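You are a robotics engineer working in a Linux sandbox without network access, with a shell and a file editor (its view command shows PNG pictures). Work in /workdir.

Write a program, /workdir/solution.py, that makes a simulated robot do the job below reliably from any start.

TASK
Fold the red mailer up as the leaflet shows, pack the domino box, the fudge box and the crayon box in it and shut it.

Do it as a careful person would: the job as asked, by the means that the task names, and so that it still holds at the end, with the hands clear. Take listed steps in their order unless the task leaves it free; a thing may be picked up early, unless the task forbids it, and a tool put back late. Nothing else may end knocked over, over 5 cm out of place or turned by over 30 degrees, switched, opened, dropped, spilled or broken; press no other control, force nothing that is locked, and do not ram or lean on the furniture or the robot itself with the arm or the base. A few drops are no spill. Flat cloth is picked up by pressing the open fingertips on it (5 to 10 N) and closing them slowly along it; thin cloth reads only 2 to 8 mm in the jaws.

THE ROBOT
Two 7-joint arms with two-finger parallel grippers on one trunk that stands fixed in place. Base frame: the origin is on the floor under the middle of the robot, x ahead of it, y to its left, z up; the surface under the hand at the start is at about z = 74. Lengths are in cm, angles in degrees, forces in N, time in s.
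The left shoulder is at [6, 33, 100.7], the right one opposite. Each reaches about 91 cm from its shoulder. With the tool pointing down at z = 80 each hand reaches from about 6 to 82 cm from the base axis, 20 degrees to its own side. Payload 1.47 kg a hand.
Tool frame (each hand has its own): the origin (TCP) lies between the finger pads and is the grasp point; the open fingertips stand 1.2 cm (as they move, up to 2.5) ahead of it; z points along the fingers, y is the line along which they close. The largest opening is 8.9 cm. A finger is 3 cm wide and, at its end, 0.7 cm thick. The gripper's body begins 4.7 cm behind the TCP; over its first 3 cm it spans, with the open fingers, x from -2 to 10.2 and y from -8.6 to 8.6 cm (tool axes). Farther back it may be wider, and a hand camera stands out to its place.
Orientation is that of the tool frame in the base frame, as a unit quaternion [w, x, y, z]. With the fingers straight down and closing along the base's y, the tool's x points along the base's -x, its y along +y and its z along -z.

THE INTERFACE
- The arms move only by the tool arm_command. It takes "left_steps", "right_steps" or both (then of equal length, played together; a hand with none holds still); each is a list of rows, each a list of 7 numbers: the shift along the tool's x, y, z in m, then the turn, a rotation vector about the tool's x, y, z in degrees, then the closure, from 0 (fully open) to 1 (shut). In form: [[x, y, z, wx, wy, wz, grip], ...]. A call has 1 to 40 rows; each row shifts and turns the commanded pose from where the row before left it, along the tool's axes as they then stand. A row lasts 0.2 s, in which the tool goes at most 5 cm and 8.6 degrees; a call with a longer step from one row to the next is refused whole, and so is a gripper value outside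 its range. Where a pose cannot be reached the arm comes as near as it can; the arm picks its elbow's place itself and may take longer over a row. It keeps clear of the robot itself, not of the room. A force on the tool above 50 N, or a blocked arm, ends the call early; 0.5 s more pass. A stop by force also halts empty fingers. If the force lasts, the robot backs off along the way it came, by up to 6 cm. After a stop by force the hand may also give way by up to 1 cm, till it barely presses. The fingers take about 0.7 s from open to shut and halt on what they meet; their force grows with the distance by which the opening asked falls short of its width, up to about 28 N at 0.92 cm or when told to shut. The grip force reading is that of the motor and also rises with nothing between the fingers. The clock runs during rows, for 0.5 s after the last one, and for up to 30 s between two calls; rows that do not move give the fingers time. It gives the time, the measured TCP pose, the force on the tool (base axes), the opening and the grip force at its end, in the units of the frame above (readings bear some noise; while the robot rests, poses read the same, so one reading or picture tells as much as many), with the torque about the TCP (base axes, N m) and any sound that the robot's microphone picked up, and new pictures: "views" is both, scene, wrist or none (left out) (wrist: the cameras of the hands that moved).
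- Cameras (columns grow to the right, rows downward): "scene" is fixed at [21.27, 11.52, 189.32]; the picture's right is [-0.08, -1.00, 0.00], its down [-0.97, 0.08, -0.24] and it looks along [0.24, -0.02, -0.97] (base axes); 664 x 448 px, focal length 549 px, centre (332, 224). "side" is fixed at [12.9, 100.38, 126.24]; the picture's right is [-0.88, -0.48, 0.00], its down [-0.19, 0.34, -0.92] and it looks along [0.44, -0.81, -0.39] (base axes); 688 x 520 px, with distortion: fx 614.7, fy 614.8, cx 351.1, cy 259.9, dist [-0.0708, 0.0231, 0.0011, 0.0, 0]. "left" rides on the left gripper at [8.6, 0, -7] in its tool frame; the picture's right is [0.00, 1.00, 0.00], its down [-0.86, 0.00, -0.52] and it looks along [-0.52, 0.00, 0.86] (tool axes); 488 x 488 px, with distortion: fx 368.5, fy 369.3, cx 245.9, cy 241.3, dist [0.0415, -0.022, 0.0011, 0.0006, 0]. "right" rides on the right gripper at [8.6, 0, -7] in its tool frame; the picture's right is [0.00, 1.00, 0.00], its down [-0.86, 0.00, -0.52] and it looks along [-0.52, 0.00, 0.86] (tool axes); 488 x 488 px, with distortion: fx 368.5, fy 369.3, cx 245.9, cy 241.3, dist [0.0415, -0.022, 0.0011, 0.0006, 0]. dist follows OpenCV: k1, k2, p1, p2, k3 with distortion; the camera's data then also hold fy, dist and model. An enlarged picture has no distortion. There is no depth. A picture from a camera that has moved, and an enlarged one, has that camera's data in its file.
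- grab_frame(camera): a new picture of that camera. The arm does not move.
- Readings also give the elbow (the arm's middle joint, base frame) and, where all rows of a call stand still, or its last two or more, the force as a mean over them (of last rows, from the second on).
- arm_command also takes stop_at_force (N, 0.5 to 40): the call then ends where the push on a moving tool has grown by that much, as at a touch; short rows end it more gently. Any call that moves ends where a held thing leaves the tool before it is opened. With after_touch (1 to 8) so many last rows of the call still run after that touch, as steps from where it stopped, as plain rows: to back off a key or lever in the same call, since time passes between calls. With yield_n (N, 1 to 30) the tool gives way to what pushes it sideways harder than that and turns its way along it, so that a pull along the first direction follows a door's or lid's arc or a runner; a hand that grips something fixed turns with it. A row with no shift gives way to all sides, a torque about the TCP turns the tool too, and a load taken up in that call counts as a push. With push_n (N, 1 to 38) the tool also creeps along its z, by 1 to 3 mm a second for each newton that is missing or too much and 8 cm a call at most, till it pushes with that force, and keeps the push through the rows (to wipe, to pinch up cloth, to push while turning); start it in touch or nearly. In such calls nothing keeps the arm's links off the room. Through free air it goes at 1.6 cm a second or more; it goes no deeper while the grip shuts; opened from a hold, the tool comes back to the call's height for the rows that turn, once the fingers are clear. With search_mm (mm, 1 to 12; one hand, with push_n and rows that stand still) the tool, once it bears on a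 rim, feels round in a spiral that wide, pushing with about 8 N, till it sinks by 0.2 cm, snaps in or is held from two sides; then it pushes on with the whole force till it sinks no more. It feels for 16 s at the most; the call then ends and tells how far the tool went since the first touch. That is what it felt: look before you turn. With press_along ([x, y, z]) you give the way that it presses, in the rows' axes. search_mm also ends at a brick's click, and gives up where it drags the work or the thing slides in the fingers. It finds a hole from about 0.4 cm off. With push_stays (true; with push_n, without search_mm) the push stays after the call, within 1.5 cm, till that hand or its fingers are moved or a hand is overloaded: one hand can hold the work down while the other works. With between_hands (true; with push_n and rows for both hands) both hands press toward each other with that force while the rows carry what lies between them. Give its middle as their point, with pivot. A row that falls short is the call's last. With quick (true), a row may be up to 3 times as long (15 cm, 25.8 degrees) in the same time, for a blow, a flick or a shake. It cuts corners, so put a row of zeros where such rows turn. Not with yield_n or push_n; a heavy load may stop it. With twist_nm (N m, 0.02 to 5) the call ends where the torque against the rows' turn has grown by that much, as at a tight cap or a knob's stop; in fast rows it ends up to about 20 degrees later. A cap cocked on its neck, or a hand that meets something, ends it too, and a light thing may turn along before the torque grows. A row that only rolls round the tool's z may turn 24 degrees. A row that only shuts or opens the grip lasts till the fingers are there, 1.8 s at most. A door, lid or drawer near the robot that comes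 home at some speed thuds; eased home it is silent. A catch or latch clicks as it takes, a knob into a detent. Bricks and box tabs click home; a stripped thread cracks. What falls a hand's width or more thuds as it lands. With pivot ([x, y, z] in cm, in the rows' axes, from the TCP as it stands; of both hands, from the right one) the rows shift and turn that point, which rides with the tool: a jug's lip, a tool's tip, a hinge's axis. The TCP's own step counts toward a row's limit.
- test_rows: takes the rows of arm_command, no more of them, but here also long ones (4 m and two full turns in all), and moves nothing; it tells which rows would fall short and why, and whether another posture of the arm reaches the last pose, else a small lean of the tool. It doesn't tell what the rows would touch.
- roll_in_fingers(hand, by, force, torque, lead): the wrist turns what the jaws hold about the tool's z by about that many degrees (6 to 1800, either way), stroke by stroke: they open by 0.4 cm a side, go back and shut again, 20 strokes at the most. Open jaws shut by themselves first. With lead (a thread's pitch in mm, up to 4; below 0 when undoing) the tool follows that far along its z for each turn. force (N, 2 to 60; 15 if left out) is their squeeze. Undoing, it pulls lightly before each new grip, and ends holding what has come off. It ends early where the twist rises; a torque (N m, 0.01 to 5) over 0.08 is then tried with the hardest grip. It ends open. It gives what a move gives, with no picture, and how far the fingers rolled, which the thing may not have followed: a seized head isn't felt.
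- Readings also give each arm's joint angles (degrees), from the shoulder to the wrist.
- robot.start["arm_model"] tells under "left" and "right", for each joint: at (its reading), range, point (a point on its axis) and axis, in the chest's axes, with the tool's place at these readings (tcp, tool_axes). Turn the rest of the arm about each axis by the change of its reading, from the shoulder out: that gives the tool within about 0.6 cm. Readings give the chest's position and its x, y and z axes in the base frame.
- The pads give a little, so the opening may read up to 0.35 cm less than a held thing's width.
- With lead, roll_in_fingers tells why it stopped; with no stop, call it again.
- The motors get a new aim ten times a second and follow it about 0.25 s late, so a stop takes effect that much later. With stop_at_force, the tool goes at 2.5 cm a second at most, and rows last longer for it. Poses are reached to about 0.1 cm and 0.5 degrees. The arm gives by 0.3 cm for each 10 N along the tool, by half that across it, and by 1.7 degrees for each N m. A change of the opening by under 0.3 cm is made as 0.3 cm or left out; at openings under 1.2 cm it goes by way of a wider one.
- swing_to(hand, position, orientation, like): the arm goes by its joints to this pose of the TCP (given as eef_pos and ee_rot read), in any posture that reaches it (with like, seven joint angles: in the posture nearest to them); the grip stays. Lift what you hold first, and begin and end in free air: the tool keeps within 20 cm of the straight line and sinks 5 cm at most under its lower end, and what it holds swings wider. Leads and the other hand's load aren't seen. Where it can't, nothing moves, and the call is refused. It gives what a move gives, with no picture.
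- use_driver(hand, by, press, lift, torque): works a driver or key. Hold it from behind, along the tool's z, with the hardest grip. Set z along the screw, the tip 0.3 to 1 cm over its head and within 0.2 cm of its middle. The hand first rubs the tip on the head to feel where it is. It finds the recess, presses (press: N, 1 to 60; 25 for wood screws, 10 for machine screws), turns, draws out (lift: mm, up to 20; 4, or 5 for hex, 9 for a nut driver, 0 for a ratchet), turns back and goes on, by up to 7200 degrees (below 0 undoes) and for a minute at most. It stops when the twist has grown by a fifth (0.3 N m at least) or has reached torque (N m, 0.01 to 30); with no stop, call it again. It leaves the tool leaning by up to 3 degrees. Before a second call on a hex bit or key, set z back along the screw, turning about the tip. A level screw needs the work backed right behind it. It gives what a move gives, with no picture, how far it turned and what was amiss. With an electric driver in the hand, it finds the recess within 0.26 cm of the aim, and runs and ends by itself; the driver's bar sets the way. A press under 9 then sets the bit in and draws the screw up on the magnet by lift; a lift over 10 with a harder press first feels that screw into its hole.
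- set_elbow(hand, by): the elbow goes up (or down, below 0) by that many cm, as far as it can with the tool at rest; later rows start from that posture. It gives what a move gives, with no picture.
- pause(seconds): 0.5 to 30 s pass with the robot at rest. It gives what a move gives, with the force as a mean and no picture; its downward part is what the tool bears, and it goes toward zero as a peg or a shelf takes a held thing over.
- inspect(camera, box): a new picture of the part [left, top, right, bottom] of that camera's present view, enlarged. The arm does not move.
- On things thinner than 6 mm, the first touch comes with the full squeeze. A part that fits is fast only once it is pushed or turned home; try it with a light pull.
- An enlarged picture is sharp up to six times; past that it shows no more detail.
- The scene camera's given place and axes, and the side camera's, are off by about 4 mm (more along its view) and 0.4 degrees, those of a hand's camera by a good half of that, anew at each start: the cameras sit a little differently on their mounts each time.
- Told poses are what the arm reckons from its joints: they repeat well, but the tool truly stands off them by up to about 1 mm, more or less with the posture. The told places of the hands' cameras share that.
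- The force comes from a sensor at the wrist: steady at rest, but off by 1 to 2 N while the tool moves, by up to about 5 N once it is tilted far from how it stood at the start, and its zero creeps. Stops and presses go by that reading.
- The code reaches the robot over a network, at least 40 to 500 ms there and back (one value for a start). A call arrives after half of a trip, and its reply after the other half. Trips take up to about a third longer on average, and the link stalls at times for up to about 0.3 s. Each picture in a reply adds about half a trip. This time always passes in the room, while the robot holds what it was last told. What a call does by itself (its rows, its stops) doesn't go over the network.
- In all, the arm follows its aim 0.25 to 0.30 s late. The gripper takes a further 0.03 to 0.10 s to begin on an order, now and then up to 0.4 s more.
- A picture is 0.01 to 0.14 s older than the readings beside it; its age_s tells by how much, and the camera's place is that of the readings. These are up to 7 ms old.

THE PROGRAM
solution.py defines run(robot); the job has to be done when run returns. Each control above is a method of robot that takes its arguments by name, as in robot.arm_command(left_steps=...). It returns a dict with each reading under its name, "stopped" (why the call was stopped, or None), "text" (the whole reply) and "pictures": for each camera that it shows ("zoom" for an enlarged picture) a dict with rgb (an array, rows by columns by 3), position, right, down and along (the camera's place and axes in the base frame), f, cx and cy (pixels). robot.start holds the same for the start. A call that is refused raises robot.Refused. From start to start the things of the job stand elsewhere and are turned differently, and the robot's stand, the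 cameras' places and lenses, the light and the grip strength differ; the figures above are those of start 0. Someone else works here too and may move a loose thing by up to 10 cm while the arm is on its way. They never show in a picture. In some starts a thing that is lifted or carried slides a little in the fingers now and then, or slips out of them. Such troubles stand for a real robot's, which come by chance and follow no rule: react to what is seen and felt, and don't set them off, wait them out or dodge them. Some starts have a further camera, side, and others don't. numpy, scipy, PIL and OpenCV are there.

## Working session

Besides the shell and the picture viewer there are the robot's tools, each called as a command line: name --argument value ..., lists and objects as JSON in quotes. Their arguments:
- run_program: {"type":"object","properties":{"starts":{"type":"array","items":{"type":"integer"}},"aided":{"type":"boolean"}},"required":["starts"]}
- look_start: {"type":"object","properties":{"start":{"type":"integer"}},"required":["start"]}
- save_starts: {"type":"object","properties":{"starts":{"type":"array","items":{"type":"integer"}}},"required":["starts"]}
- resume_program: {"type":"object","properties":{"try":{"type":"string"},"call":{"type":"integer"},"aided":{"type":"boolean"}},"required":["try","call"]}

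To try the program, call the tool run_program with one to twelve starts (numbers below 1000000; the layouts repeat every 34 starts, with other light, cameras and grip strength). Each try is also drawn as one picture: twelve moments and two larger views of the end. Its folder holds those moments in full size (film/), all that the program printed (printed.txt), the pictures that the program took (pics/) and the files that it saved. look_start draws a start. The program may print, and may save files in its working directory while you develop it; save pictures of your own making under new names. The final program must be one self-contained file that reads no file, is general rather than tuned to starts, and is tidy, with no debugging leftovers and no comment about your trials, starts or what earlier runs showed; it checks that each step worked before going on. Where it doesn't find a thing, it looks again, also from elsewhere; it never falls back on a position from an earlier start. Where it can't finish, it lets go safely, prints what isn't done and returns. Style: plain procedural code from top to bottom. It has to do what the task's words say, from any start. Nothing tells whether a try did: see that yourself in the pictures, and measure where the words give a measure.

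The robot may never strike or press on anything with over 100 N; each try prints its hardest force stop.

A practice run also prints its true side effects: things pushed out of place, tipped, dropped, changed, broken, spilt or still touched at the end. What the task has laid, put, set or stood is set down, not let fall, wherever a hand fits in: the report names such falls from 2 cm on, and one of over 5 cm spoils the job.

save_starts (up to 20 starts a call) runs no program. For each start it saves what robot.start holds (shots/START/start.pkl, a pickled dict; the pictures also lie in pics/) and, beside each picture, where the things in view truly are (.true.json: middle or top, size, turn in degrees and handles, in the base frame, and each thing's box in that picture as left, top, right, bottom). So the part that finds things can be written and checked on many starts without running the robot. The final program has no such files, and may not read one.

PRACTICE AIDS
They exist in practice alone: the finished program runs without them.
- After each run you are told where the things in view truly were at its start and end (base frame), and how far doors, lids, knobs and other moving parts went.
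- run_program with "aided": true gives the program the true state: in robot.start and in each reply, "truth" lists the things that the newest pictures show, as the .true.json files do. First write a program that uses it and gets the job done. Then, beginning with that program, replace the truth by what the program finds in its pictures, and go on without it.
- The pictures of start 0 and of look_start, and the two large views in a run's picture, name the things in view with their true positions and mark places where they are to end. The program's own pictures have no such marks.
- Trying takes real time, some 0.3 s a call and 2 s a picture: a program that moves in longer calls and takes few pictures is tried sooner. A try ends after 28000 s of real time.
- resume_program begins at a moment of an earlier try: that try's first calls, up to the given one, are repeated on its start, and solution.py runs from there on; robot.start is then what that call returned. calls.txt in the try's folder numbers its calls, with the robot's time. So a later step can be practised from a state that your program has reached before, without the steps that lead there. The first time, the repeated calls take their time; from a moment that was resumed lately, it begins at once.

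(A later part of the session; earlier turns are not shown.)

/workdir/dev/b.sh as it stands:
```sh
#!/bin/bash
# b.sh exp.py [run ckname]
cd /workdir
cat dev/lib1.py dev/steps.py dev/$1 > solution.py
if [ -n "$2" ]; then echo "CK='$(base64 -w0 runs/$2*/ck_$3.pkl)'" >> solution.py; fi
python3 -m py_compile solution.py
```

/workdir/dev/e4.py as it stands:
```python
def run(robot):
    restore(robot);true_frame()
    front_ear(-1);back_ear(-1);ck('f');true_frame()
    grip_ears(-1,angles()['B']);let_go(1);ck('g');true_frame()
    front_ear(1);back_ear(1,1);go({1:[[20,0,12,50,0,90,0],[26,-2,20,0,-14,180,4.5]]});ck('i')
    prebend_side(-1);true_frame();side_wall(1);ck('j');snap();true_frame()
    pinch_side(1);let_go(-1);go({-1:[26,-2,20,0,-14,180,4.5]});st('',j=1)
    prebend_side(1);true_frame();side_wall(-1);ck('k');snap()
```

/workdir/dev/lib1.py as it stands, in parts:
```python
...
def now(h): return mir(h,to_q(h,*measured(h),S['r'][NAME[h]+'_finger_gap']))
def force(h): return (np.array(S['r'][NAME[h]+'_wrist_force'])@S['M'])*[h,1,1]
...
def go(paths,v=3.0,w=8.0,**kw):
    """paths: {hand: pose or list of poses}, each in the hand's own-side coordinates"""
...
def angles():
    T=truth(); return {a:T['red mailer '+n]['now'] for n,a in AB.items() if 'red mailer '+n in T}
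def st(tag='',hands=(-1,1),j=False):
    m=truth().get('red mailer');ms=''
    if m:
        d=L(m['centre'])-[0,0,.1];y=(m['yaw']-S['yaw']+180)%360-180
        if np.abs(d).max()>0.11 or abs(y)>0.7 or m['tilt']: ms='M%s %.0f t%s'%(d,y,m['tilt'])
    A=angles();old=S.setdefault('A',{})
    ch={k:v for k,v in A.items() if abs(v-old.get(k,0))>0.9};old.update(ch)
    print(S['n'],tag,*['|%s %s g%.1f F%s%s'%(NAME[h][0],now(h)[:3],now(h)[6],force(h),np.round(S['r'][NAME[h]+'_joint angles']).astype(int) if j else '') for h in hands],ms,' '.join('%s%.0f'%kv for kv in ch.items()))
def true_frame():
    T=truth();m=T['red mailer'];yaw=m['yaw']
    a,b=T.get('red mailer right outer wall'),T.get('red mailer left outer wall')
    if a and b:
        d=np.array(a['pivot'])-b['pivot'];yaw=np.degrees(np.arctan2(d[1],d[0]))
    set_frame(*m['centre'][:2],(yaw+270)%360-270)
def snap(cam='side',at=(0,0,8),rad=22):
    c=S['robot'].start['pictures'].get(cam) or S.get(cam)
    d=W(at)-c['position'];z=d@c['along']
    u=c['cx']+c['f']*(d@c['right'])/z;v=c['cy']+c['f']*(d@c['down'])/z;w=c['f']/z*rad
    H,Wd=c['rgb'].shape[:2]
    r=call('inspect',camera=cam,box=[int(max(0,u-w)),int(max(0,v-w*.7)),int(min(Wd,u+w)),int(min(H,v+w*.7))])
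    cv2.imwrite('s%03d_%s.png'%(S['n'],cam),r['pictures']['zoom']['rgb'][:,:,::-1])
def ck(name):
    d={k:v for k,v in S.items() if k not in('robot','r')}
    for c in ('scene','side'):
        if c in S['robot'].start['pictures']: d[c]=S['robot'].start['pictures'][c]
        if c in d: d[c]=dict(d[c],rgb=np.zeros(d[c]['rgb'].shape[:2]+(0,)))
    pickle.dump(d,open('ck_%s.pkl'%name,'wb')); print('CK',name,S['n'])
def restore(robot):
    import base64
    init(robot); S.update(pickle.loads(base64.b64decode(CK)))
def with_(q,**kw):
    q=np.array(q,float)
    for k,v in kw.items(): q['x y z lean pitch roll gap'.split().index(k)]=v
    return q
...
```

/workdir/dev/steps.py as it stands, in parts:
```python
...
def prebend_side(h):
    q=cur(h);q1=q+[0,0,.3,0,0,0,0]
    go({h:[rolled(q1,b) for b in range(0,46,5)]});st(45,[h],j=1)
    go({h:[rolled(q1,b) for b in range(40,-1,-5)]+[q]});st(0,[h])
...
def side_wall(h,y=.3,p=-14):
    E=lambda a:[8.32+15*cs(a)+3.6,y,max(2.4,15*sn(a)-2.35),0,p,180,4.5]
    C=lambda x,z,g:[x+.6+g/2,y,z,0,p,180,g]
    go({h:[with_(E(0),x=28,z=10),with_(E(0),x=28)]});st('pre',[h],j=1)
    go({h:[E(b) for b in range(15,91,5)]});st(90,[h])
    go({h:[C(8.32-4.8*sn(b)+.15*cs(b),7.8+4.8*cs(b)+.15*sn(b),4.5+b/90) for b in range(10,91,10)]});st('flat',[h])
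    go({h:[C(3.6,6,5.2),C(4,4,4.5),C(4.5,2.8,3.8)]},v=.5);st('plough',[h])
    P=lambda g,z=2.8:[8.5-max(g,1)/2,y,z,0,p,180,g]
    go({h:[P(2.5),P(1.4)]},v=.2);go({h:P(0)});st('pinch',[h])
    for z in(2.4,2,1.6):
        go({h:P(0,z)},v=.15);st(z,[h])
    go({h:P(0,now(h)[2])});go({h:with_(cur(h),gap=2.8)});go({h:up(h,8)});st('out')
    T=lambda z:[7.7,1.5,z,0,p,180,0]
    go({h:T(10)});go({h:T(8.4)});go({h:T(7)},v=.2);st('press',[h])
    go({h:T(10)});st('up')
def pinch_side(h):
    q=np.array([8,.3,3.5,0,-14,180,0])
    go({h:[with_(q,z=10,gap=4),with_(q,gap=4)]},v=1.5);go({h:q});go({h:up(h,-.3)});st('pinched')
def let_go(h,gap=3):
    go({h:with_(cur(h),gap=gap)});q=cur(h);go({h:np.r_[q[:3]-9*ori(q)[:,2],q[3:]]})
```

resume_program --try "026_start30" --call 49 --aided true

```text
start 30: the program crashed; ended at 220 s after 52 calls; force stops 1, the hardest at 54 N; side effects: mailer left front ear is still touched; mailer left back ear is still touched; mailer right inner is still touched; picture: runs/028_start30/film.png
truly, at the start (base frame, cm): red mailer middle [50.0, 9.2, 74.1], turned -76.0 degrees; domino box middle [45.7, -30.0, 74.8], turned 128.0 degrees; red mailer inside top [50.4, 9.3, 74.3], turned -76.0 degrees; fudge box middle [57.9, 43.7, 74.8], turned -127.0 degrees; crayon box middle [69.4, -9.2, 74.8], turned 143.0 degrees; red mailer left wall top middle [46.1, 24.7, 74.1], turned to 0.0 degrees (shut 90.0, open 0.0); red mailer left inner wall middle [45.2, 28.5, 74.1], turned to 0.0 degrees (shut 90.0, open 0.0); red mailer left outer wall middle [47.1, 20.9, 74.1], turned to -0.0 degrees (shut 90.0, open 0.0); red mailer left back ear middle [55.9, 21.3, 74.1], turned to 0.0 degrees (shut 90.0, open 0.0); red mailer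 left front ear middle [39.1, 17.1, 74.1], turned to -0.0 degrees (shut 90.0, open 0.0); red mailer right inner wall middle [54.9, -10.0, 74.1], turned to 0.0 degrees (shut 90.0, open 0.0); red mailer right wall top middle [53.9, -6.3, 74.1], turned to 0.0 degrees (shut 90.0, open 0.0); red mailer right front ear middle [44.2, -2.8, 74.1], turned to -0.0 degrees (shut 90.0, open 0.0); red mailer right outer wall middle [53.0, -2.4, 74.1], turned to -0.0 degrees (shut 90.0, open 0.0); red mailer left lid wing middle [64.4, 23.1, 74.1], turned to 0.0 degrees (shut 90.0, open 0.0); red mailer back wall middle [58.6, 11.4, 74.1], turned to -0.0 degrees (shut 90.0, open 0.0)
truly, at the end (base frame, cm): red mailer middle [45.5, 6.3, 74.1], turned -89.0 degrees; domino box middle [45.7, -30.0, 74.8], turned 128.0 degrees; red mailer inside top [45.9, 6.3, 74.3], turned -89.0 degrees; fudge box middle [57.9, 43.7, 74.8], turned -127.0 degrees; crayon box middle [75.5, 0.0, 74.8], turned 131.0 degrees; red mailer left back ear middle [48.2, 14.4, 77.7], turned to 90.4 degrees (shut 90.0, open 0.0); red mailer right inner wall middle [45.8, -4.5, 80.0], turned to 4.1 degrees (shut 90.0, open 0.0); red mailer left front ear middle [42.5, 14.3, 77.6], turned to 90.1 degrees (shut 90.0, open 0.0); red mailer left outer wall middle [45.2, 18.3, 74.2], turned to 0.3 degrees (shut 90.0, open 0.0); red mailer right front ear middle [42.9, -1.8, 77.6], turned to 86.7 degrees (shut 90.0, open 0.0); red mailer right back ear middle [48.6, -1.8, 77.7], turned to 84.5 degrees (shut 90.0, open 0.0); red mailer right lid wing middle [51.0, -3.4, 86.3], turned to 0.0 degrees (shut 90.0, open 0.0); red mailer right wall top middle [45.8, -7.9, 78.2], turned to 116.5 degrees (shut 90.0, open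 0.0); red mailer right outer wall middle [45.8, -5.1, 76.1], turned to 31.5 degrees (shut 90.0, open 0.0); red mailer left wall top middle [45.1, 22.3, 74.2], turned to 0.2 degrees (shut 90.0, open 0.0); red mailer back wall middle [50.7, 6.5, 77.8], turned to 89.1 degrees (shut 90.0, open 0.0)
truly, parts that move: red mailer left wall top turns from 90 (shut) to 0 (open) degrees: 0 at the start, 0 to 1.4 on the way, 0.2 at the end; red mailer left inner wall turns from 90 (shut) to 0 (open) degrees: 0 at the start, -0.1 to 0 on the way, -0.1 at the end; red mailer left outer wall turns from 90 (shut) to 0 (open) degrees: -0 at the start, -0 to 2.5 on the way, 0.3 at the end; red mailer left back ear turns from 90 (shut) to 0 (open) degrees: 0 at the start, -1.1 to 167 on the way, 90.4 at the end; red mailer left front ear turns from 90 (shut) to 0 (open) degrees: -0 at the start, -0.6 to 172 on the way, 90.1 at the end; red mailer right inner wall turns from 90 (shut) to 0 (open) degrees: 0 at the start, 0 to 111.2 on the way, 4.1 at the end; red mailer right wall top turns from 90 (shut) to 0 (open) degrees: 0 at the start, 0 to 117.3 on the way, 116.5 at the end; red mailer right front ear turns from 90 (shut) to 0 (open) degrees: -0 at the start, -0.6 to 169.5 on the way, 86.7 at the end
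3. ] g0.0 F[ 2.  -0.6  0. ] M[-0.1  0.   0.1] -1 t0 rbe125
78 (5.1, 2.9) |r [5.2 2.8 3. ] g0.0 F[ 2.9 -1.4 -0.5] M[-0.2  0.1  0.1] 0 t0 rbe153
79 (4.8, 3.8) |r [4.9 3.7 3. ] g0.0 F[ 1.5 -1.8 -0.4] M[-0.1  0.3  0.1] 0 t0 lfe91 rbe171
80 rel |l [8.  1.1 0.9] g0.3 F[1.3 0.4 4.3] |r [13.1  1.9  4. ] g0.0 F[ 0.6 -0.5 -0.2] M[-0.1  0.2 -0. ] 0 t0 rbe87
CK i 81
82 45 |l [ 2.6  1.  12.1] g0.3 F[ 0.4 -0.3  1.3][-102  -28  149  107  -27   75 -125] M[2.6 0.1 5.9] 0 t44 lbe90
83 0 |l [8.1 1.1 0.9] g0.3 F[ 0.1 -0.5  3.7] M[-0.1  0.2 -0. ] 0 t0 
84 pre |r [28.1  0.2  2.3] g4.6 F[ 0.5 -0.2  0.2][  -4    4   17  153  -25   10 -143]  
85 90 |r [12.1  0.2 12.6] g4.6 F[ 0.7 -0.   0.3]  F92 B89 rO85 rT7 rI6
86 flat |r [7.  0.2 8. ] g5.4 F[ 0.6 -0.5  4.1] M[-0.1 -0.1 -0. ] -1 t0 rfe90 rbe90 rO90 rT68 rI26
87 plough |r [7.1 0.2 2.7] g3.8 F[-0.7 -0.2  1.6] M[-0.1 -0.1 -0. ] -1 t0 rT70 rI86
89 pinch |r [8.1 0.3 2.7] g0.9 F[-1.   0.5  0.6]  rT69 rI111
90 2.4 |r [8.1 0.3 2.6] g0.9 F[ 2.8 -3.   9.4]  
91 2 |r [8.1 0.3 2.6] g0.9 F[ 5.7 -6.1 17.8]  
92 1.6 |r [8.1 0.3 2.6] g0.9 F[ 7.6 -9.5 26.3]  
95 out |l [7.9 0.9 0.9] g0.3 F[-1.2 -0.2  3.8] |r [ 8.1  0.3 10.6] g2.8 F[ 0.3 -0.1  0.6] M[0.2 0.1 0.1] 1 t0 rfe87 lfe89 lbe89 rT39 rI65
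98 press |r [7.8 1.4 7.9] g0.0 F[ 7.3 -6.4 21.1] M[ 0.2  0.1 -0. ] 1 t0 rfe88 rO50 rT42 rI77
99 up |l [7.9 0.9 0.9] g0.3 F[-0.3 -0.8  4.9] |r [7.9 1.4 9.9] g0.0 F[ 0.1 -0.   0.2] M[0.2 0.1 0.1] 1 t0 rfe87 rbe88 rT39 rI65
CK j 99
   >> 101 ['stopped in row 6 (right hand): the force on the tool passed its limit at 54 N (the readings are from after the stop); the commanded pose is now the measured one']
101 STOP |l [8.5 1.1 0.9] g0.3 F[3.5 0.9 2.1] |r [8.7 0.7 6.2] g4.0 F[ 2.2 -1.7  4.3] M[-0.5  0.2 -0. ] 0 t0 lfe90 rbe84 lbe90 rO32 rT117 rI3
Traceback (most recent call last):
  File "solution.py", line 232, in run
    pinch_side(1);let_go(-1);go({-1:[26,-2,20,0,-14,180,4.5]});st('',j=1)
    ~~~~~~~~~~^^^
  File "solution.py", line 223, in pinch_side
    go({h:[with_(q,z=10,gap=4),with_(q,gap=4)]},v=1.5);go({h:q});go({h:up(h,-.3)});st('pinched')
    ~~^^^^^^^^^^^^^^^^^^^^^^^^^^^^^^^^^^^^^^^^^^^^^^^^
  File "solution.py", line 63, in go
    st('STOP');raise RuntimeError('stopped')
               ^^^^^^^^^^^^^^^^^^^^^^^^^^^^^
RuntimeError: stopped
```

```bash
cd /workdir && cut -c1-150 runs/028_start30/printed.txt | sed -n 4,14p; python3 - <<'EOF'
s=open('dev/steps.py').read()
a=s.index('    go({h:[C(3.6,6,5.2)');b=s.index('def pinch_side')
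s=s[:a]+'''    P=lambda g,z=3.2:[8.5-max(g,1)/2,2.3,z,0,-28,180,g]
    go({h:[C(3.6,6,5.2),C(4,4.2,4.5),with_(P(3.8),x=7)]},v=.5);st('plough',[h])
    go({h:[P(2.5),P(1.4)]},v=.2);go({h:P(.7)});st('pinch',[h],j=1)
    for z in(2.6,2.2,1.8,1.5,1.2,.9):
        go({h:P(.7,z)},v=.15);st(z,[h])
        if force(h)[2]>30: break
    go({h:P(.7,now(h)[2])});let_go(h);st('out')
    assert angles()['lr'[h>0]+'O']>85
'''+s[b:]
open('dev/steps.py','w').write(s)
open('dev/e4.py','w').write('''def run(robot):
    restore(robot);true_frame()
    prebend_side(-1);true_frame();side_wall(1);ck('j');snap();true_frame()
    pinch_side(1);let_go(-1);go({-1:[26,-2,20,0,-14,180,4.5]});st('',j=1)
    prebend_side(1);true_frame();side_wall(-1);ck('k');snap()
''')
EOF
dev/b.sh e4.py 028 i
```

```text
54 mid |l [6.6 1.8 3. ] g0.0 F[ 2.1 -1.1  0.3]  B74 lbe119
55 (4.8, 3, 2.3) |l [5.  3.  2.2] g0.0 F[ 2.5 -1.8  0.6]  B65 lbe147
56 (4.2, 4.1, 2) |l [4.3 4.1 1.9] g0.0 F[ 2.1 -2.3 -0.2]  B56 lbe167
57 rel |l [13.1  2.   3.9] g0.0 F[ 1.1 -0.9 -0.3] |r [ 2.2 -5.3  5.1] g0.3 F[ 1.9 -1.   6.3]  lbe85
CK f 57
59 in |l [8.1 2.3 3.4] g4.0 F[ 0.3 -0.7  0. ][ -85  -22  111  153  -32   -9 -114] |r [ 2.1 -5.4  5.1] g0.3 F[ 1.5 -0.5  5.8][  24   13   14  138   94 
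61 grip |l [8.1 2.2 3.4] g0.3 F[-0.7 -0.5  0. ] |r [ 2.1 -5.4  5.1] g0.3 F[ 1.4 -0.4  5.7]  lbe89
62 drag |l [8.  1.3 2.2] g0.3 F[ 0.7  3.  12. ] |r [ 2.1 -5.3  5.1] g0.3 F[1.4 0.3 5. ]  B73 lfe91 lbe90
63 0 |l [8.  1.2 2. ] g0.3 F[ 1.1  3.5 12.8]  B75
64 1 |l [8.  1.1 1.7] g0.3 F[ 1.   4.8 13. ]  B78
65 2 |l [8.  1.  1.6] g0.3 F[ 1.5  5.  14.8]  B80
```

resume_program --try "028_start30" --call 81 --aided true

```text
start 30: the program crashed; ended at 216 s after 16 calls; force stops 0; side effects: mailer left front ear is still touched; mailer left back ear is still touched; picture: runs/029_start30/film.png
truly, at the start (base frame, cm): red mailer middle [50.0, 9.2, 74.1], turned -76.0 degrees; domino box middle [45.7, -30.0, 74.8], turned 128.0 degrees; red mailer inside top [50.4, 9.3, 74.3], turned -76.0 degrees; fudge box middle [57.9, 43.7, 74.8], turned -127.0 degrees; crayon box middle [69.4, -9.2, 74.8], turned 143.0 degrees; red mailer left wall top middle [46.1, 24.7, 74.1], turned to 0.0 degrees (shut 90.0, open 0.0); red mailer left inner wall middle [45.2, 28.5, 74.1], turned to 0.0 degrees (shut 90.0, open 0.0); red mailer left outer wall middle [47.1, 20.9, 74.1], turned to -0.0 degrees (shut 90.0, open 0.0); red mailer left back ear middle [55.9, 21.3, 74.1], turned to 0.0 degrees (shut 90.0, open 0.0); red mailer left front ear middle [39.1, 17.1, 74.1], turned to -0.0 degrees (shut 90.0, open 0.0); red mailer right inner wall middle [54.9, -10.0, 74.1], turned to 0.0 degrees (shut 90.0, open 0.0); red mailer right wall top middle [53.9, -6.3, 74.1], turned to 0.0 degrees (shut 90.0, open 0.0); red mailer right front ear middle [44.2, -2.8, 74.1], turned to -0.0 degrees (shut 90.0, open 0.0); red mailer right outer wall middle [53.0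, -2.4, 74.1], turned to -0.0 degrees (shut 90.0, open 0.0); red mailer left lid wing middle [64.4, 23.1, 74.1], turned to 0.0 degrees (shut 90.0, open 0.0); red mailer back wall middle [58.6, 11.4, 74.1], turned to -0.0 degrees (shut 90.0, open 0.0)
truly, at the end (base frame, cm): red mailer middle [45.1, 5.9, 74.1], turned -91.0 degrees; domino box middle [45.7, -30.0, 74.8], turned 128.0 degrees; red mailer inside top [45.5, 5.9, 74.3], turned -91.0 degrees; fudge box middle [57.9, 43.7, 74.8], turned -127.0 degrees; crayon box middle [75.5, 0.0, 74.8], turned 131.0 degrees; red mailer left back ear middle [48.1, 13.9, 77.7], turned to 90.2 degrees (shut 90.0, open 0.0); red mailer left front ear middle [42.4, 13.9, 77.6], turned to 90.3 degrees (shut 90.0, open 0.0); red mailer left outer wall middle [45.2, 17.9, 74.2], turned to 0.3 degrees (shut 90.0, open 0.0); red mailer right inner wall middle [45.0, -3.8, 82.0], turned to 65.5 degrees (shut 90.0, open 0.0); red mailer right lid wing middle [50.3, -4.0, 86.3], turned to 0.0 degrees (shut 90.0, open 0.0); red mailer left wall top middle [45.3, 21.9, 74.2], turned to 0.2 degrees (shut 90.0, open 0.0); red mailer right wall top middle [44.9, -7.0, 80.2], turned to 39.4 degrees (shut 90.0, open 0.0); red mailer right front ear middle [42.2, -2.1, 77.6], turned to 87.3 degrees (shut 90.0, open 0.0); red mailer back wall middle [50.3, 5.9, 77.8], turned to 89.1 degrees (shut 90.0, open 0.0); red mailer front wall middle [40.0, 6.0, 77.8], turned to 91.3 degrees (shut 90.0, open 0.0); red mailer left lid wing middle [50.5, 15.7, 86.3], turned to 0.1 degrees (shut 90.0, open 0.0)
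truly, parts that move: red mailer left wall top turns from 90 (shut) to 0 (open) degrees: 0 at the start, 0 to 0.2 on the way, 0.2 at the end; red mailer left inner wall turns from 90 (shut) to 0 (open) degrees: 0 at the start, -0.1 to 0 on the way, -0.1 at the end; red mailer left outer wall turns from 90 (shut) to 0 (open) degrees: -0 at the start, -0 to 0.3 on the way, 0.3 at the end; red mailer left back ear turns from 90 (shut) to 0 (open) degrees: 0 at the start, -1.1 to 167 on the way, 90.2 at the end; red mailer left front ear turns from 90 (shut) to 0 (open) degrees: -0 at the start, -0.6 to 172 on the way, 90.3 at the end; red mailer right inner wall turns from 90 (shut) to 0 (open) degrees: 0 at the start, 0 to 111.2 on the way, 65.5 at the end; red mailer right wall top turns from 90 (shut) to 0 (open) degrees: 0 at the start, 0 to 71.9 on the way, 39.4 at the end; red mailer right front ear turns from 90 (shut) to 0 (open) degrees: -0 at the start, -0.6 to 169.5 on the way, 87.3 at the end
82 45 |l [ 2.6  0.9 12.1] g0.3 F[ 0.4 -0.3  1.3][-102  -28  149  107  -27   75 -125] M[ 2.6 -0.   5.9] 0 t44 lbe90
83 0 |l [8.1 1.  0.9] g0.3 F[ 0.1 -0.5  3.7]  
84 pre |r [28.1  0.2  2.4] g4.6 F[ 0.5 -0.2  0.2][  -4    4   17  153  -25   10 -143]  
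85 90 |r [12.1  0.2 12.6] g4.6 F[ 0.7 -0.   0.3]  F92 B89 rO85 rT7 rI6
86 flat |r [7.  0.3 8. ] g5.4 F[1.2 0.1 2.6] M[-0.1 -0.1 -0. ] -1 t0 rfe90 rbe90 rO90 rT67 rI27
87 plough |r [7.  2.2 3.1] g3.7 F[-0.3 -0.4  0.6]  rT72 rI83
89 pinch |r [8.  2.2 3.1] g0.9 F[-0.1  0.7  0.7][ 22  18  17 131 -71  23 -78]  rT69 rI111
90 2.6 |r [8.1 2.3 3.1] g0.9 F[ 3.2 -2.9  9.8]  
91 2.2 |r [8.  2.3 2.8] g0.9 F[ 4.  -2.5 13.5]  
92 1.8 |r [8.  2.4 2.8] g0.9 F[ 7.  -5.5 22.5]  
93 1.5 |r [8.  2.4 2.7] g0.9 F[ 6.8 -6.2 26.5]  
94 1.2 |r [8.  2.4 2.7] g0.9 F[ 8.9 -8.2 33.1]  
97 out |l [7.9 0.9 0.9] g0.3 F[-0.7 -1.2  4.7] |r [ 8.1 -2.  10.6] g3.0 F[ 0.7 -0.   0.6] M[ 0.1 -0.1 -0. ] -1 t0 rfe87 rO51 rT39 rI66
Traceback (most recent call last):
  File "solution.py", line 227, in run
    prebend_side(-1);true_frame();side_wall(1);ck('j');snap();true_frame()
                                  ~~~~~~~~~^^^
  File "solution.py", line 219, in side_wall
    assert angles()['lr'[h>0]+'O']>85
           ^^^^^^^^^^^^^^^^^^^^^^^^^^
AssertionError
```

```bash
cd /workdir && cat dev/lib1.py && cat dev/b.sh
```

```text
import numpy as np, cv2, pickle, re
from scipy.spatial.transform import Rotation as Rot
np.set_printoptions(precision=1,suppress=True,linewidth=200)
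S={}
NAME={-1:'left',1:'right'}
def cs(a): return np.cos(np.radians(a))
def sn(a): return np.sin(np.radians(a))
def rot(axis,deg): return Rot.from_euler(axis,deg,degrees=True).as_matrix()
R0=np.array([[0,1,0],[1,0,0],[0,0,-1.]])
def tip_len(gap): return 5.5*sn(98.55-48.7*gap/8.88)-2.99
def mir(s,q): return np.array(q,float)*[s,1,1,s,1,s,1]
def ori(q): return rot('XYZ',[-q[4],q[3],q[5]])@R0
def W(p): return S['o']+S['M']@np.array(p,float)
def L(p): return (np.array(p,float)-S['o'])@S['M']
def tcp(q):
    R=S['M']@ori(q); return W(q[:3])-R[:,2]*tip_len(q[6]),R
def to_q(h,p,R,gap):
    a=Rot.from_matrix(S['M'].T@R@R0.T).as_euler('XYZ',degrees=True)
    near=S['roll'][h]-S['yaw']
    return np.r_[L(p+R[:,2]*tip_len(gap)),a[1],-a[0],near+(a[2]-near+180)%360-180,gap]
def measured(h):
    r=S['r'];q=r[NAME[h]+'_ee_rot']
    return np.array(r[NAME[h]+'_eef_pos'],float),Rot.from_quat([*q[1:],q[0]]).as_matrix()
def cur(h): return mir(h,to_q(h,*S['cmd'][h],S['gap'][h]))
def now(h): return mir(h,to_q(h,*measured(h),S['r'][NAME[h]+'_finger_gap']))
def force(h): return (np.array(S['r'][NAME[h]+'_wrist_force'])@S['M'])*[h,1,1]
def set_frame(x,y,yaw):
    S['o']=np.array([x,y,74.0]);S['yaw']=yaw;S['M']=rot('z',yaw)
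def init(robot):
    S.update(robot=robot,r=robot.start,n=0,roll={1:90,-1:-270}); set_frame(0,0,-90)
    S['cmd']={h:measured(h) for h in NAME}; S['gap']={h:8.88 for h in NAME}
def call(name,**kw):
    r=getattr(S['robot'],name)(**kw); S['n']+=1
    if 'left_eef_pos' in r: S['r']=r
    elif 'truth' in r: S['r']['truth']=r['truth']
    return r
def go(paths,v=3.0,w=8.0,**kw):
    """paths: {hand: pose or list of poses}, each in the hand's own-side coordinates"""
    paths={h:np.atleast_2d(np.array(p,float)) for h,p in paths.items()}
    pts={h:[cur(h)] for h in paths}
    for i in range(max(len(p) for p in paths.values())):
        d={h:p[min(i,len(p)-1)]-pts[h][-1] for h,p in paths.items()}
        n=max(1,*[int(np.ceil(max(np.linalg.norm(e[:3])/v,(np.abs(e[3:6]).sum())/w)-1e-6)) for e in d.values()])
        for h in paths: a=pts[h][-1];pts[h]+=[a+d[h]*k/n for k in range(1,n+1)]
    n=len(pts[h]);i0=1
    while i0<n:
        args={}
        for h in paths:
            rows=[]
            for q in pts[h][i0:i0+40]:
                q=mir(h,q);p0,Ra=S['cmd'][h];p,R=tcp(q)
                rows.append(np.r_[(p-p0)@Ra/100,Rot.from_matrix(Ra.T@R).as_rotvec(degrees=True),np.clip(1-q[6]/8.88,0,1)].tolist())
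                S['cmd'][h]=(p,R);S['gap'][h]=q[6];S['roll'][h]=q[5]+S['yaw']
            args[NAME[h]+'_steps']=rows
        r=call('arm_command',**args,**kw)
        extra=[l[:170] for l in r['text'].split('\n') if not l.startswith(('left','right','t:','chest','stops so'))]
        if extra: print('   >>',S['n'],extra)
        if r['stopped']:
            for h in paths: S['cmd'][h]=measured(h)
            if 'left the tool' in r['text']:
                i0+=int(re.search(r'stopped in row (\d+)',r['text']).group(1))-1;continue
            if 'stop_at_force' in kw: break
            st('STOP');raise RuntimeError('stopped')
        i0+=40
    return r
def sw(h,q,**kw):
    q=mir(h,q);q[6]=S['gap'][h];p,R=tcp(q);e=Rot.from_matrix(R).as_quat()
    call('swing_to',hand=NAME[h],position=p.tolist(),orientation=[e[3],*e[:3]],**kw)
    S['cmd'][h]=(p,R);S['roll'][h]=q[5]+S['yaw']
AB={'front wall':'F','back wall':'B','lid':'L','tuck flap':'T','right front ear':'rfe','left front ear':'lfe','right back ear':'rbe','left back ear':'lbe','right outer wall':'rO','right wall top':'rT','right inner wall':'rI','left outer wall':'lO','left wall top':'lT','left inner wall':'lI','right lid wing':'rW','left lid wing':'lW'}
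def truth(): return {t['name']:t for t in S['r'].get('truth') or []}
def angles():
    T=truth(); return {a:T['red mailer '+n]['now'] for n,a in AB.items() if 'red mailer '+n in T}
def st(tag='',hands=(-1,1),j=False):
    m=truth().get('red mailer');ms=''
    if m:
        d=L(m['centre'])-[0,0,.1];y=(m['yaw']-S['yaw']+180)%360-180
        if np.abs(d).max()>0.11 or abs(y)>0.7 or m['tilt']: ms='M%s %.0f t%s'%(d,y,m['tilt'])
    A=angles();old=S.setdefault('A',{})
    ch={k:v for k,v in A.items() if abs(v-old.get(k,0))>0.9};old.update(ch)
    print(S['n'],tag,*['|%s %s g%.1f F%s%s'%(NAME[h][0],now(h)[:3],now(h)[6],force(h),np.round(S['r'][NAME[h]+'_joint angles']).astype(int) if j else '') for h in hands],ms,' '.join('%s%.0f'%kv for kv in ch.items()))
def true_frame():
    T=truth();m=T['red mailer'];yaw=m['yaw']
    a,b=T.get('red mailer right outer wall'),T.get('red mailer left outer wall')
    if a and b:
        d=np.array(a['pivot'])-b['pivot'];yaw=np.degrees(np.arctan2(d[1],d[0]))
    set_frame(*m['centre'][:2],(yaw+270)%360-270)
def snap(cam='side',at=(0,0,8),rad=22):
    c=S['robot'].start['pictures'].get(cam) or S.get(cam)
    d=W(at)-c['position'];z=d@c['along']
    u=c['cx']+c['f']*(d@c['right'])/z;v=c['cy']+c['f']*(d@c['down'])/z;w=c['f']/z*rad
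    H,Wd=c['rgb'].shape[:2]
    r=call('inspect',camera=cam,box=[int(max(0,u-w)),int(max(0,v-w*.7)),int(min(Wd,u+w)),int(min(H,v+w*.7))])
    cv2.imwrite('s%03d_%s.png'%(S['n'],cam),r['pictures']['zoom']['rgb'][:,:,::-1])
def ck(name):
    d={k:v for k,v in S.items() if k not in('robot','r')}
    for c in ('scene','side'):
        if c in S['robot'].start['pictures']: d[c]=S['robot'].start['pictures'][c]
        if c in d: d[c]=dict(d[c],rgb=np.zeros(d[c]['rgb'].shape[:2]+(0,)))
    pickle.dump(d,open('ck_%s.pkl'%name,'wb')); print('CK',name,S['n'])
def restore(robot):
    import base64
    init(robot); S.update(pickle.loads(base64.b64decode(CK)))
def with_(q,**kw):
    q=np.array(q,float)
    for k,v in kw.items(): q['x y z lean pitch roll gap'.split().index(k)]=v
    return q
def up(h,d): return cur(h)+[0,0,d,0,0,0,0]
def pic(h):
    r=call('grab_frame',camera=NAME[h]);cv2.imwrite('s%03d_%s.png'%(S['n'],NAME[h]),r['pictures'][NAME[h]]['rgb'][:,:,::-1])
def zoom(h,at,rad):
    p,R=measured(h);d=(W(at)-p)@R-[8.6,0,-7];z=d@[-.52,0,.86];u=246+368*d[1]/z;v=241+368*(d@[-.86,0,-.52])/z;w=368*rad/z
    r=call('inspect',camera=NAME[h],box=[int(np.clip(c,0,488)) for c in(u-w,v-w,u+w,v+w)])
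    cv2.imwrite('s%03d_%s.png'%(S['n'],NAME[h]),r['pictures']['zoom']['rgb'][:,:,::-1])
#!/bin/bash
# b.sh exp.py [run ckname]
cd /workdir
cat dev/lib1.py dev/steps.py dev/$1 > solution.py
if [ -n "$2" ]; then echo "CK='$(base64 -w0 runs/$2*/ck_$3.pkl)'" >> solution.py; fi
python3 -m py_compile solution.py
```

```bash
cd /workdir && cat dev/steps.py && cat dev/e4.py && cat dev/model.py
```

```text
HOME=[25,0,25,0,0,90,0]
def home():
    o=S['o'].copy();yaw=S['yaw'];set_frame(46,0,-90)
    for h in (-1,1): sw(h,HOME,like=[21,-14,-9,123,-2,70,-77])
    set_frame(o[0],o[1],yaw)
def low(q):
    R=ori(q); return 1.45*abs(R[2,0])+(q[6]/2+.55)*abs(R[2,1])
def hold(h,q,depth=.5):
    z=.3+low(q)
    go({h:[with_(q,z=z+3),with_(q,z=z+.6)]}); go({h:with_(q,z=z-depth)},v=.4)
def on_front(a,r,x=3.5,gap=0,hinge=(-5.15,.15)):
    return [x,hinge[0]-r*cs(a),hinge[1]+r*sn(a),0,a-90,90,gap]
def scoop(a,d=1.6,gap=6):
    p=min(40,90-a)
    E=np.array([-5.15-7.28*cs(a)-.15*sn(a),.15+7.28*sn(a)-.15*cs(a)])
    y,z=E+d*np.array([sn(p),-cs(p)])+gap/2*np.array([cs(p),sn(p)])
    return np.array([3.5,y,z,0,-p,90,gap])
def raise_front():
    q=scoop(0)
    go({1:[q+[0,-2.5,8,0,0,0,0]],-1:[3,-1,8,40,0,0,0]})
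    hold(-1,[3,-1,0,40,0,0,0])
    go({1:[q+[0,-2.5,-.4,0,0,0,0],q+[0,0,-.4,0,0,0,0]]},v=1.5);st('under',j=1)
    for a in (5,10,20,30,45,60):
        go({1:[scoop(a)]},v=.6);st(a,[1])
    go({1:[scoop(60,5.2)]},v=1);st('in',[1])
    go({1:[on_front(60,2,gap=3),on_front(60,2)]},v=.7);st('grip')
def prebend_back():
    go({-1:up(-1,2)},v=1)
    hold(-1,[4,7,0,45,10,0,0]);st('hold')
    P=lambda b:on_front(60+b*.7,2,hinge=(5.15-10.3*cs(b),.15+10.3*sn(b)))
    for b in (10,20,35,50,65):
        go({1:[P(b-5),P(b)]},v=1);st(b)
    go({1:[P(b) for b in (60,50,40,30)]},v=1);st(30)
    go({-1:cur(-1)+[0,0,2,0,0,0,0]});go({-1:[22,15,10,45,10,0,0]})
    go({1:[P(b) for b in (20,10,0)]},v=1);st(0)
def overfold_front():
    go({1:[on_front(a,2) for a in range(65,136,5)]});st(135,[1],j=1)
    go({1:[on_front(a,2) for a in range(130,84,-5)]});st(85,[1])
def release_front():
    go({1:on_front(80,2)});go({1:on_front(80,2,gap=2.5)});go({1:on_front(80,10,gap=2.5)});st('rel',[1])
def behind_lid(b,x=3.5):
    d=3.1*max(0,cs(b))+1.6*sn(b)+.5*max(0,-cs(b))
    return np.array([x,5.15+20*cs(b)+d*sn(b),.15+20*sn(b)-d*cs(b),55,0,0,0])
def raise_back():
    hold(-1,[15,0,0,40,0,0,0],.7);st('hold')
    release_front()
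    go({1:[[16,0,16,30,0,45,0],behind_lid(14,16)+[0,1,8,0,0,0,0]]})
    go({1:[behind_lid(14,10),behind_lid(14)]},v=2);st('under',j=1)
    go({1:[behind_lid(b) for b in range(16,143,2)]},v=1.5);st(142);snap();st('',[])
    go({1:[behind_lid(b) for b in range(140,47,-4)]},v=1.5);st(45)
    go({1:behind_lid(48,18)})
HOLD=np.array([2.2,-5.32,5,45,-2,90,0])
def grip_front(h):
    go({h:[[18,0,20,45,0,90,6],[7,-6.5,11,45,0,90,6],with_(HOLD,y=-6.5,gap=6)]})
    go({h:with_(HOLD,gap=1.5)},v=.3);go({h:HOLD})
    go({h:up(h,-.3)});st('down')
def front_ear(h):
    P=lambda x,y,z=4:[x,y,z,30,0,90,0]
    go({h:[P(18,-8,12),P(12.8,-7.8)]})
    go({h:[P(x,y) for x,y in((12.8,-6),(12.2,-4.2),(10.8,-2.3),(9,-1.4),(7.2,-1.8),(5.8,-2.9),(5.5,-3.7))]},v=.7);st('fe',[h])
    go({h:[P(5.8,-2.9),P(7.2,-1.8),P(9,-1.4),P(12,-2)]},v=.5);st('rel')
def back_ear(h,upright=0):
    P=lambda x,y,z=3:[x,y,z,65,0,90,0]
    go({h:[P(18,0,6),P(17,8.7,4),P(12.2,8.7,3.5)]});st('pre',[h],j=1)
    go({h:[P(12.1,6,3.5),P(11.5,4.2,3.5),P(10.1,2.3),P(8.3,1.6),P(6.5,1.8)]},v=.7);st('mid',[h])
    for q in(((5.1,2.9),(4.8,3.8)) if upright else((4.8,3,2.3),(4.2,4.1,2))):
        go({h:P(*q)},v=.7);st(q,[h])
    go({h:[P(5,2.9,2.5),P(6.5,1.8),P(8.3,1.6),P(13,2,4)]},v=.5);st('rel')
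def rolled(q,a,px=-8.32):
    dx,dz=q[0]-px,q[2]-.15
    e=Rot.from_matrix(rot('y',-a)@ori(q)@R0.T).as_euler('XYZ',degrees=True)
    return np.array([px+dx*cs(a)-dz*sn(a),q[1],.15+dx*sn(a)+dz*cs(a),e[1],-e[0],q[5]+(e[2]-q[5]+180)%360-180,q[6]])
def prebend_side(h):
    q=cur(h);q1=q+[0,0,.3,0,0,0,0]
    go({h:[rolled(q1,b) for b in range(0,46,5)]});st(45,[h],j=1)
    go({h:[rolled(q1,b) for b in range(40,-1,-5)]+[q]});st(0,[h])
def ear_pose(b,p,gap):
    n,r=4.15,1.7
    y=5.15+r*cs(b)-n*sn(b);z=.15+r*sn(b)+n*cs(b)
    return [8,y+.45*sn(p)-.9*cs(p),z-.45*cs(p)-.9*sn(p),0,-p,180,gap]
def grip_ears(h,b0=60):
    q=np.array(ear_pose(b0,30,4))+[0,.1,.4,0,0,0,0]
    go({h:[[18,0,8,60,0,90,0],[14,-3,14,20,-15,90,0],[11,-3,14,0,-25,180,4],q+[0,-3.5,6,0,0,0,0]]});go({h:q},v=1);st('in',j=1)
    go({h:[with_(q,gap=2),with_(q,gap=1.3)]});go({h:with_(q,gap=0)});st('grip')
    go({h:cur(h)+[0,-1.6,-1.95,0,16,0,0]},v=.2);st('drag')
    for k in range(7):
        if angles().get('B',0)>85.5: break
        go({h:cur(h)+[0,-.15,-.25,0,0,0,0]},v=.1);st(k,[h])
    relax(h);st('relax')
def relax(h,dz=-.2):
    q=now(h);go({h:with_(cur(h),x=q[0],y=q[1],z=q[2]+dz)})
def side_wall(h,y=.3,p=-14):
    E=lambda a:[8.32+15*cs(a)+3.6,y,max(2.4,15*sn(a)-2.35),0,p,180,4.5]
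    C=lambda x,z,g:[x+.6+g/2,y,z,0,p,180,g]
    go({h:[with_(E(0),x=28,z=10),with_(E(0),x=28)]});st('pre',[h],j=1)
    go({h:[E(b) for b in range(15,91,5)]});st(90,[h])
    go({h:[C(8.32-4.8*sn(b)+.15*cs(b),7.8+4.8*cs(b)+.15*sn(b),4.5+b/90) for b in range(10,91,10)]});st('flat',[h])
    P=lambda g,z=3.2:[8.5-max(g,1)/2,2.3,z,0,-28,180,g]
    go({h:[C(3.6,6,5.2),C(4,4.2,4.5),with_(P(3.8),x=7)]},v=.5);st('plough',[h])
    go({h:[P(2.5),P(1.4)]},v=.2);go({h:P(.7)});st('pinch',[h],j=1)
    for z in(2.6,2.2,1.8,1.5,1.2,.9):
        go({h:P(.7,z)},v=.15);st(z,[h])
        if force(h)[2]>30: break
    go({h:P(.7,now(h)[2])});let_go(h);st('out')
    assert angles()['lr'[h>0]+'O']>85
def pinch_side(h):
    q=np.array([8,.3,3.5,0,-14,180,0])
    go({h:[with_(q,z=10,gap=4),with_(q,gap=4)]},v=1.5);go({h:q});go({h:up(h,-.3)});st('pinched')
def let_go(h,gap=3):
    go({h:with_(cur(h),gap=gap)});q=cur(h);go({h:np.r_[q[:3]-9*ori(q)[:,2],q[3:]]})
def run(robot):
    restore(robot);true_frame()
    prebend_side(-1);true_frame();side_wall(1);ck('j');snap();true_frame()
    pinch_side(1);let_go(-1);go({-1:[26,-2,20,0,-14,180,4.5]});st('',j=1)
    prebend_side(1);true_frame();side_wall(-1);ck('k');snap()
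def both(half): return half+[(-x,y) for x,y in half[::-1]]
EAR=[(8,5.45),(12.25,5.45),(12.68,5.87),(12.68,10.65),(10.2,12.1),(8.15,12.2)]
WING=[(7.2,12.67),(8.2,12.8),(9.24,13.1),(10.2,13.6),(11.3,14.4),(12.54,15.65),(13.55,16.95),(13.55,19.5),(7.2,21.77)]
PANELS={'base':(None,(0,0),(1,0),both([(8.32,-5.15),(8.32,5.15)])),
 'F':('base',(0,-5.15),(-1,0),both([(8,-5.15),(8,-12.43),(1.1,-12.43),(.8,-11.65),(0,-11.33)])),
 'B':('base',(0,5.15),(1,0),both([(8,5.15),(8,12.47)])),
 'L':('B',(0,12.47),(1,0),both([(7.2,12.47),(7.2,22.42)])),
 'T':('L',(0,22.42),(1,0),both([(6.72,22.42),(6.7,26.9),(6.55,27.7),(6.12,28.38),(5.4,28.9),(4.4,29.1)]))}
for s,c in((1,'r'),(-1,'l')):
    strip=lambda a,wa,b,wb:[(s*a,-wa),(s*b,-wb),(s*b,wb),(s*a,wa)]
    PANELS[c+'fe']=('F',(8*s,0),(0,-s),[(s*x,-y) for x,y in EAR])
    PANELS[c+'be']=('B',(8*s,0),(0,-s),[(s*x,y) for x,y in EAR])
    PANELS[c+'W']=('L',(7.2*s,0),(0,-s),[(s*x,y) for x,y in WING])
    PANELS[c+'O']=('base',(8.32*s,0),(0,-s),strip(8.32,5.3,15.62,5.3))
    PANELS[c+'T']=(c+'O',(15.62*s,0),(0,-s),strip(15.62,5.3,16.31,5.3))
    PANELS[c+'I']=(c+'T',(16.31*s,0),(0,-s),strip(16.31,4.87,23.33,4.55))
def placed(A):
    X={None:(np.eye(3),np.array([0,0,.15]))}
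    for n,(par,p,ax,_) in PANELS.items():
        R,t=X[par];Q=Rot.from_rotvec(np.r_[ax,0]*np.radians(A.get(n,0))).as_matrix();p=np.r_[p,0]
        X[n]=(R@Q,t+R@(p-Q@p))
    return X
```

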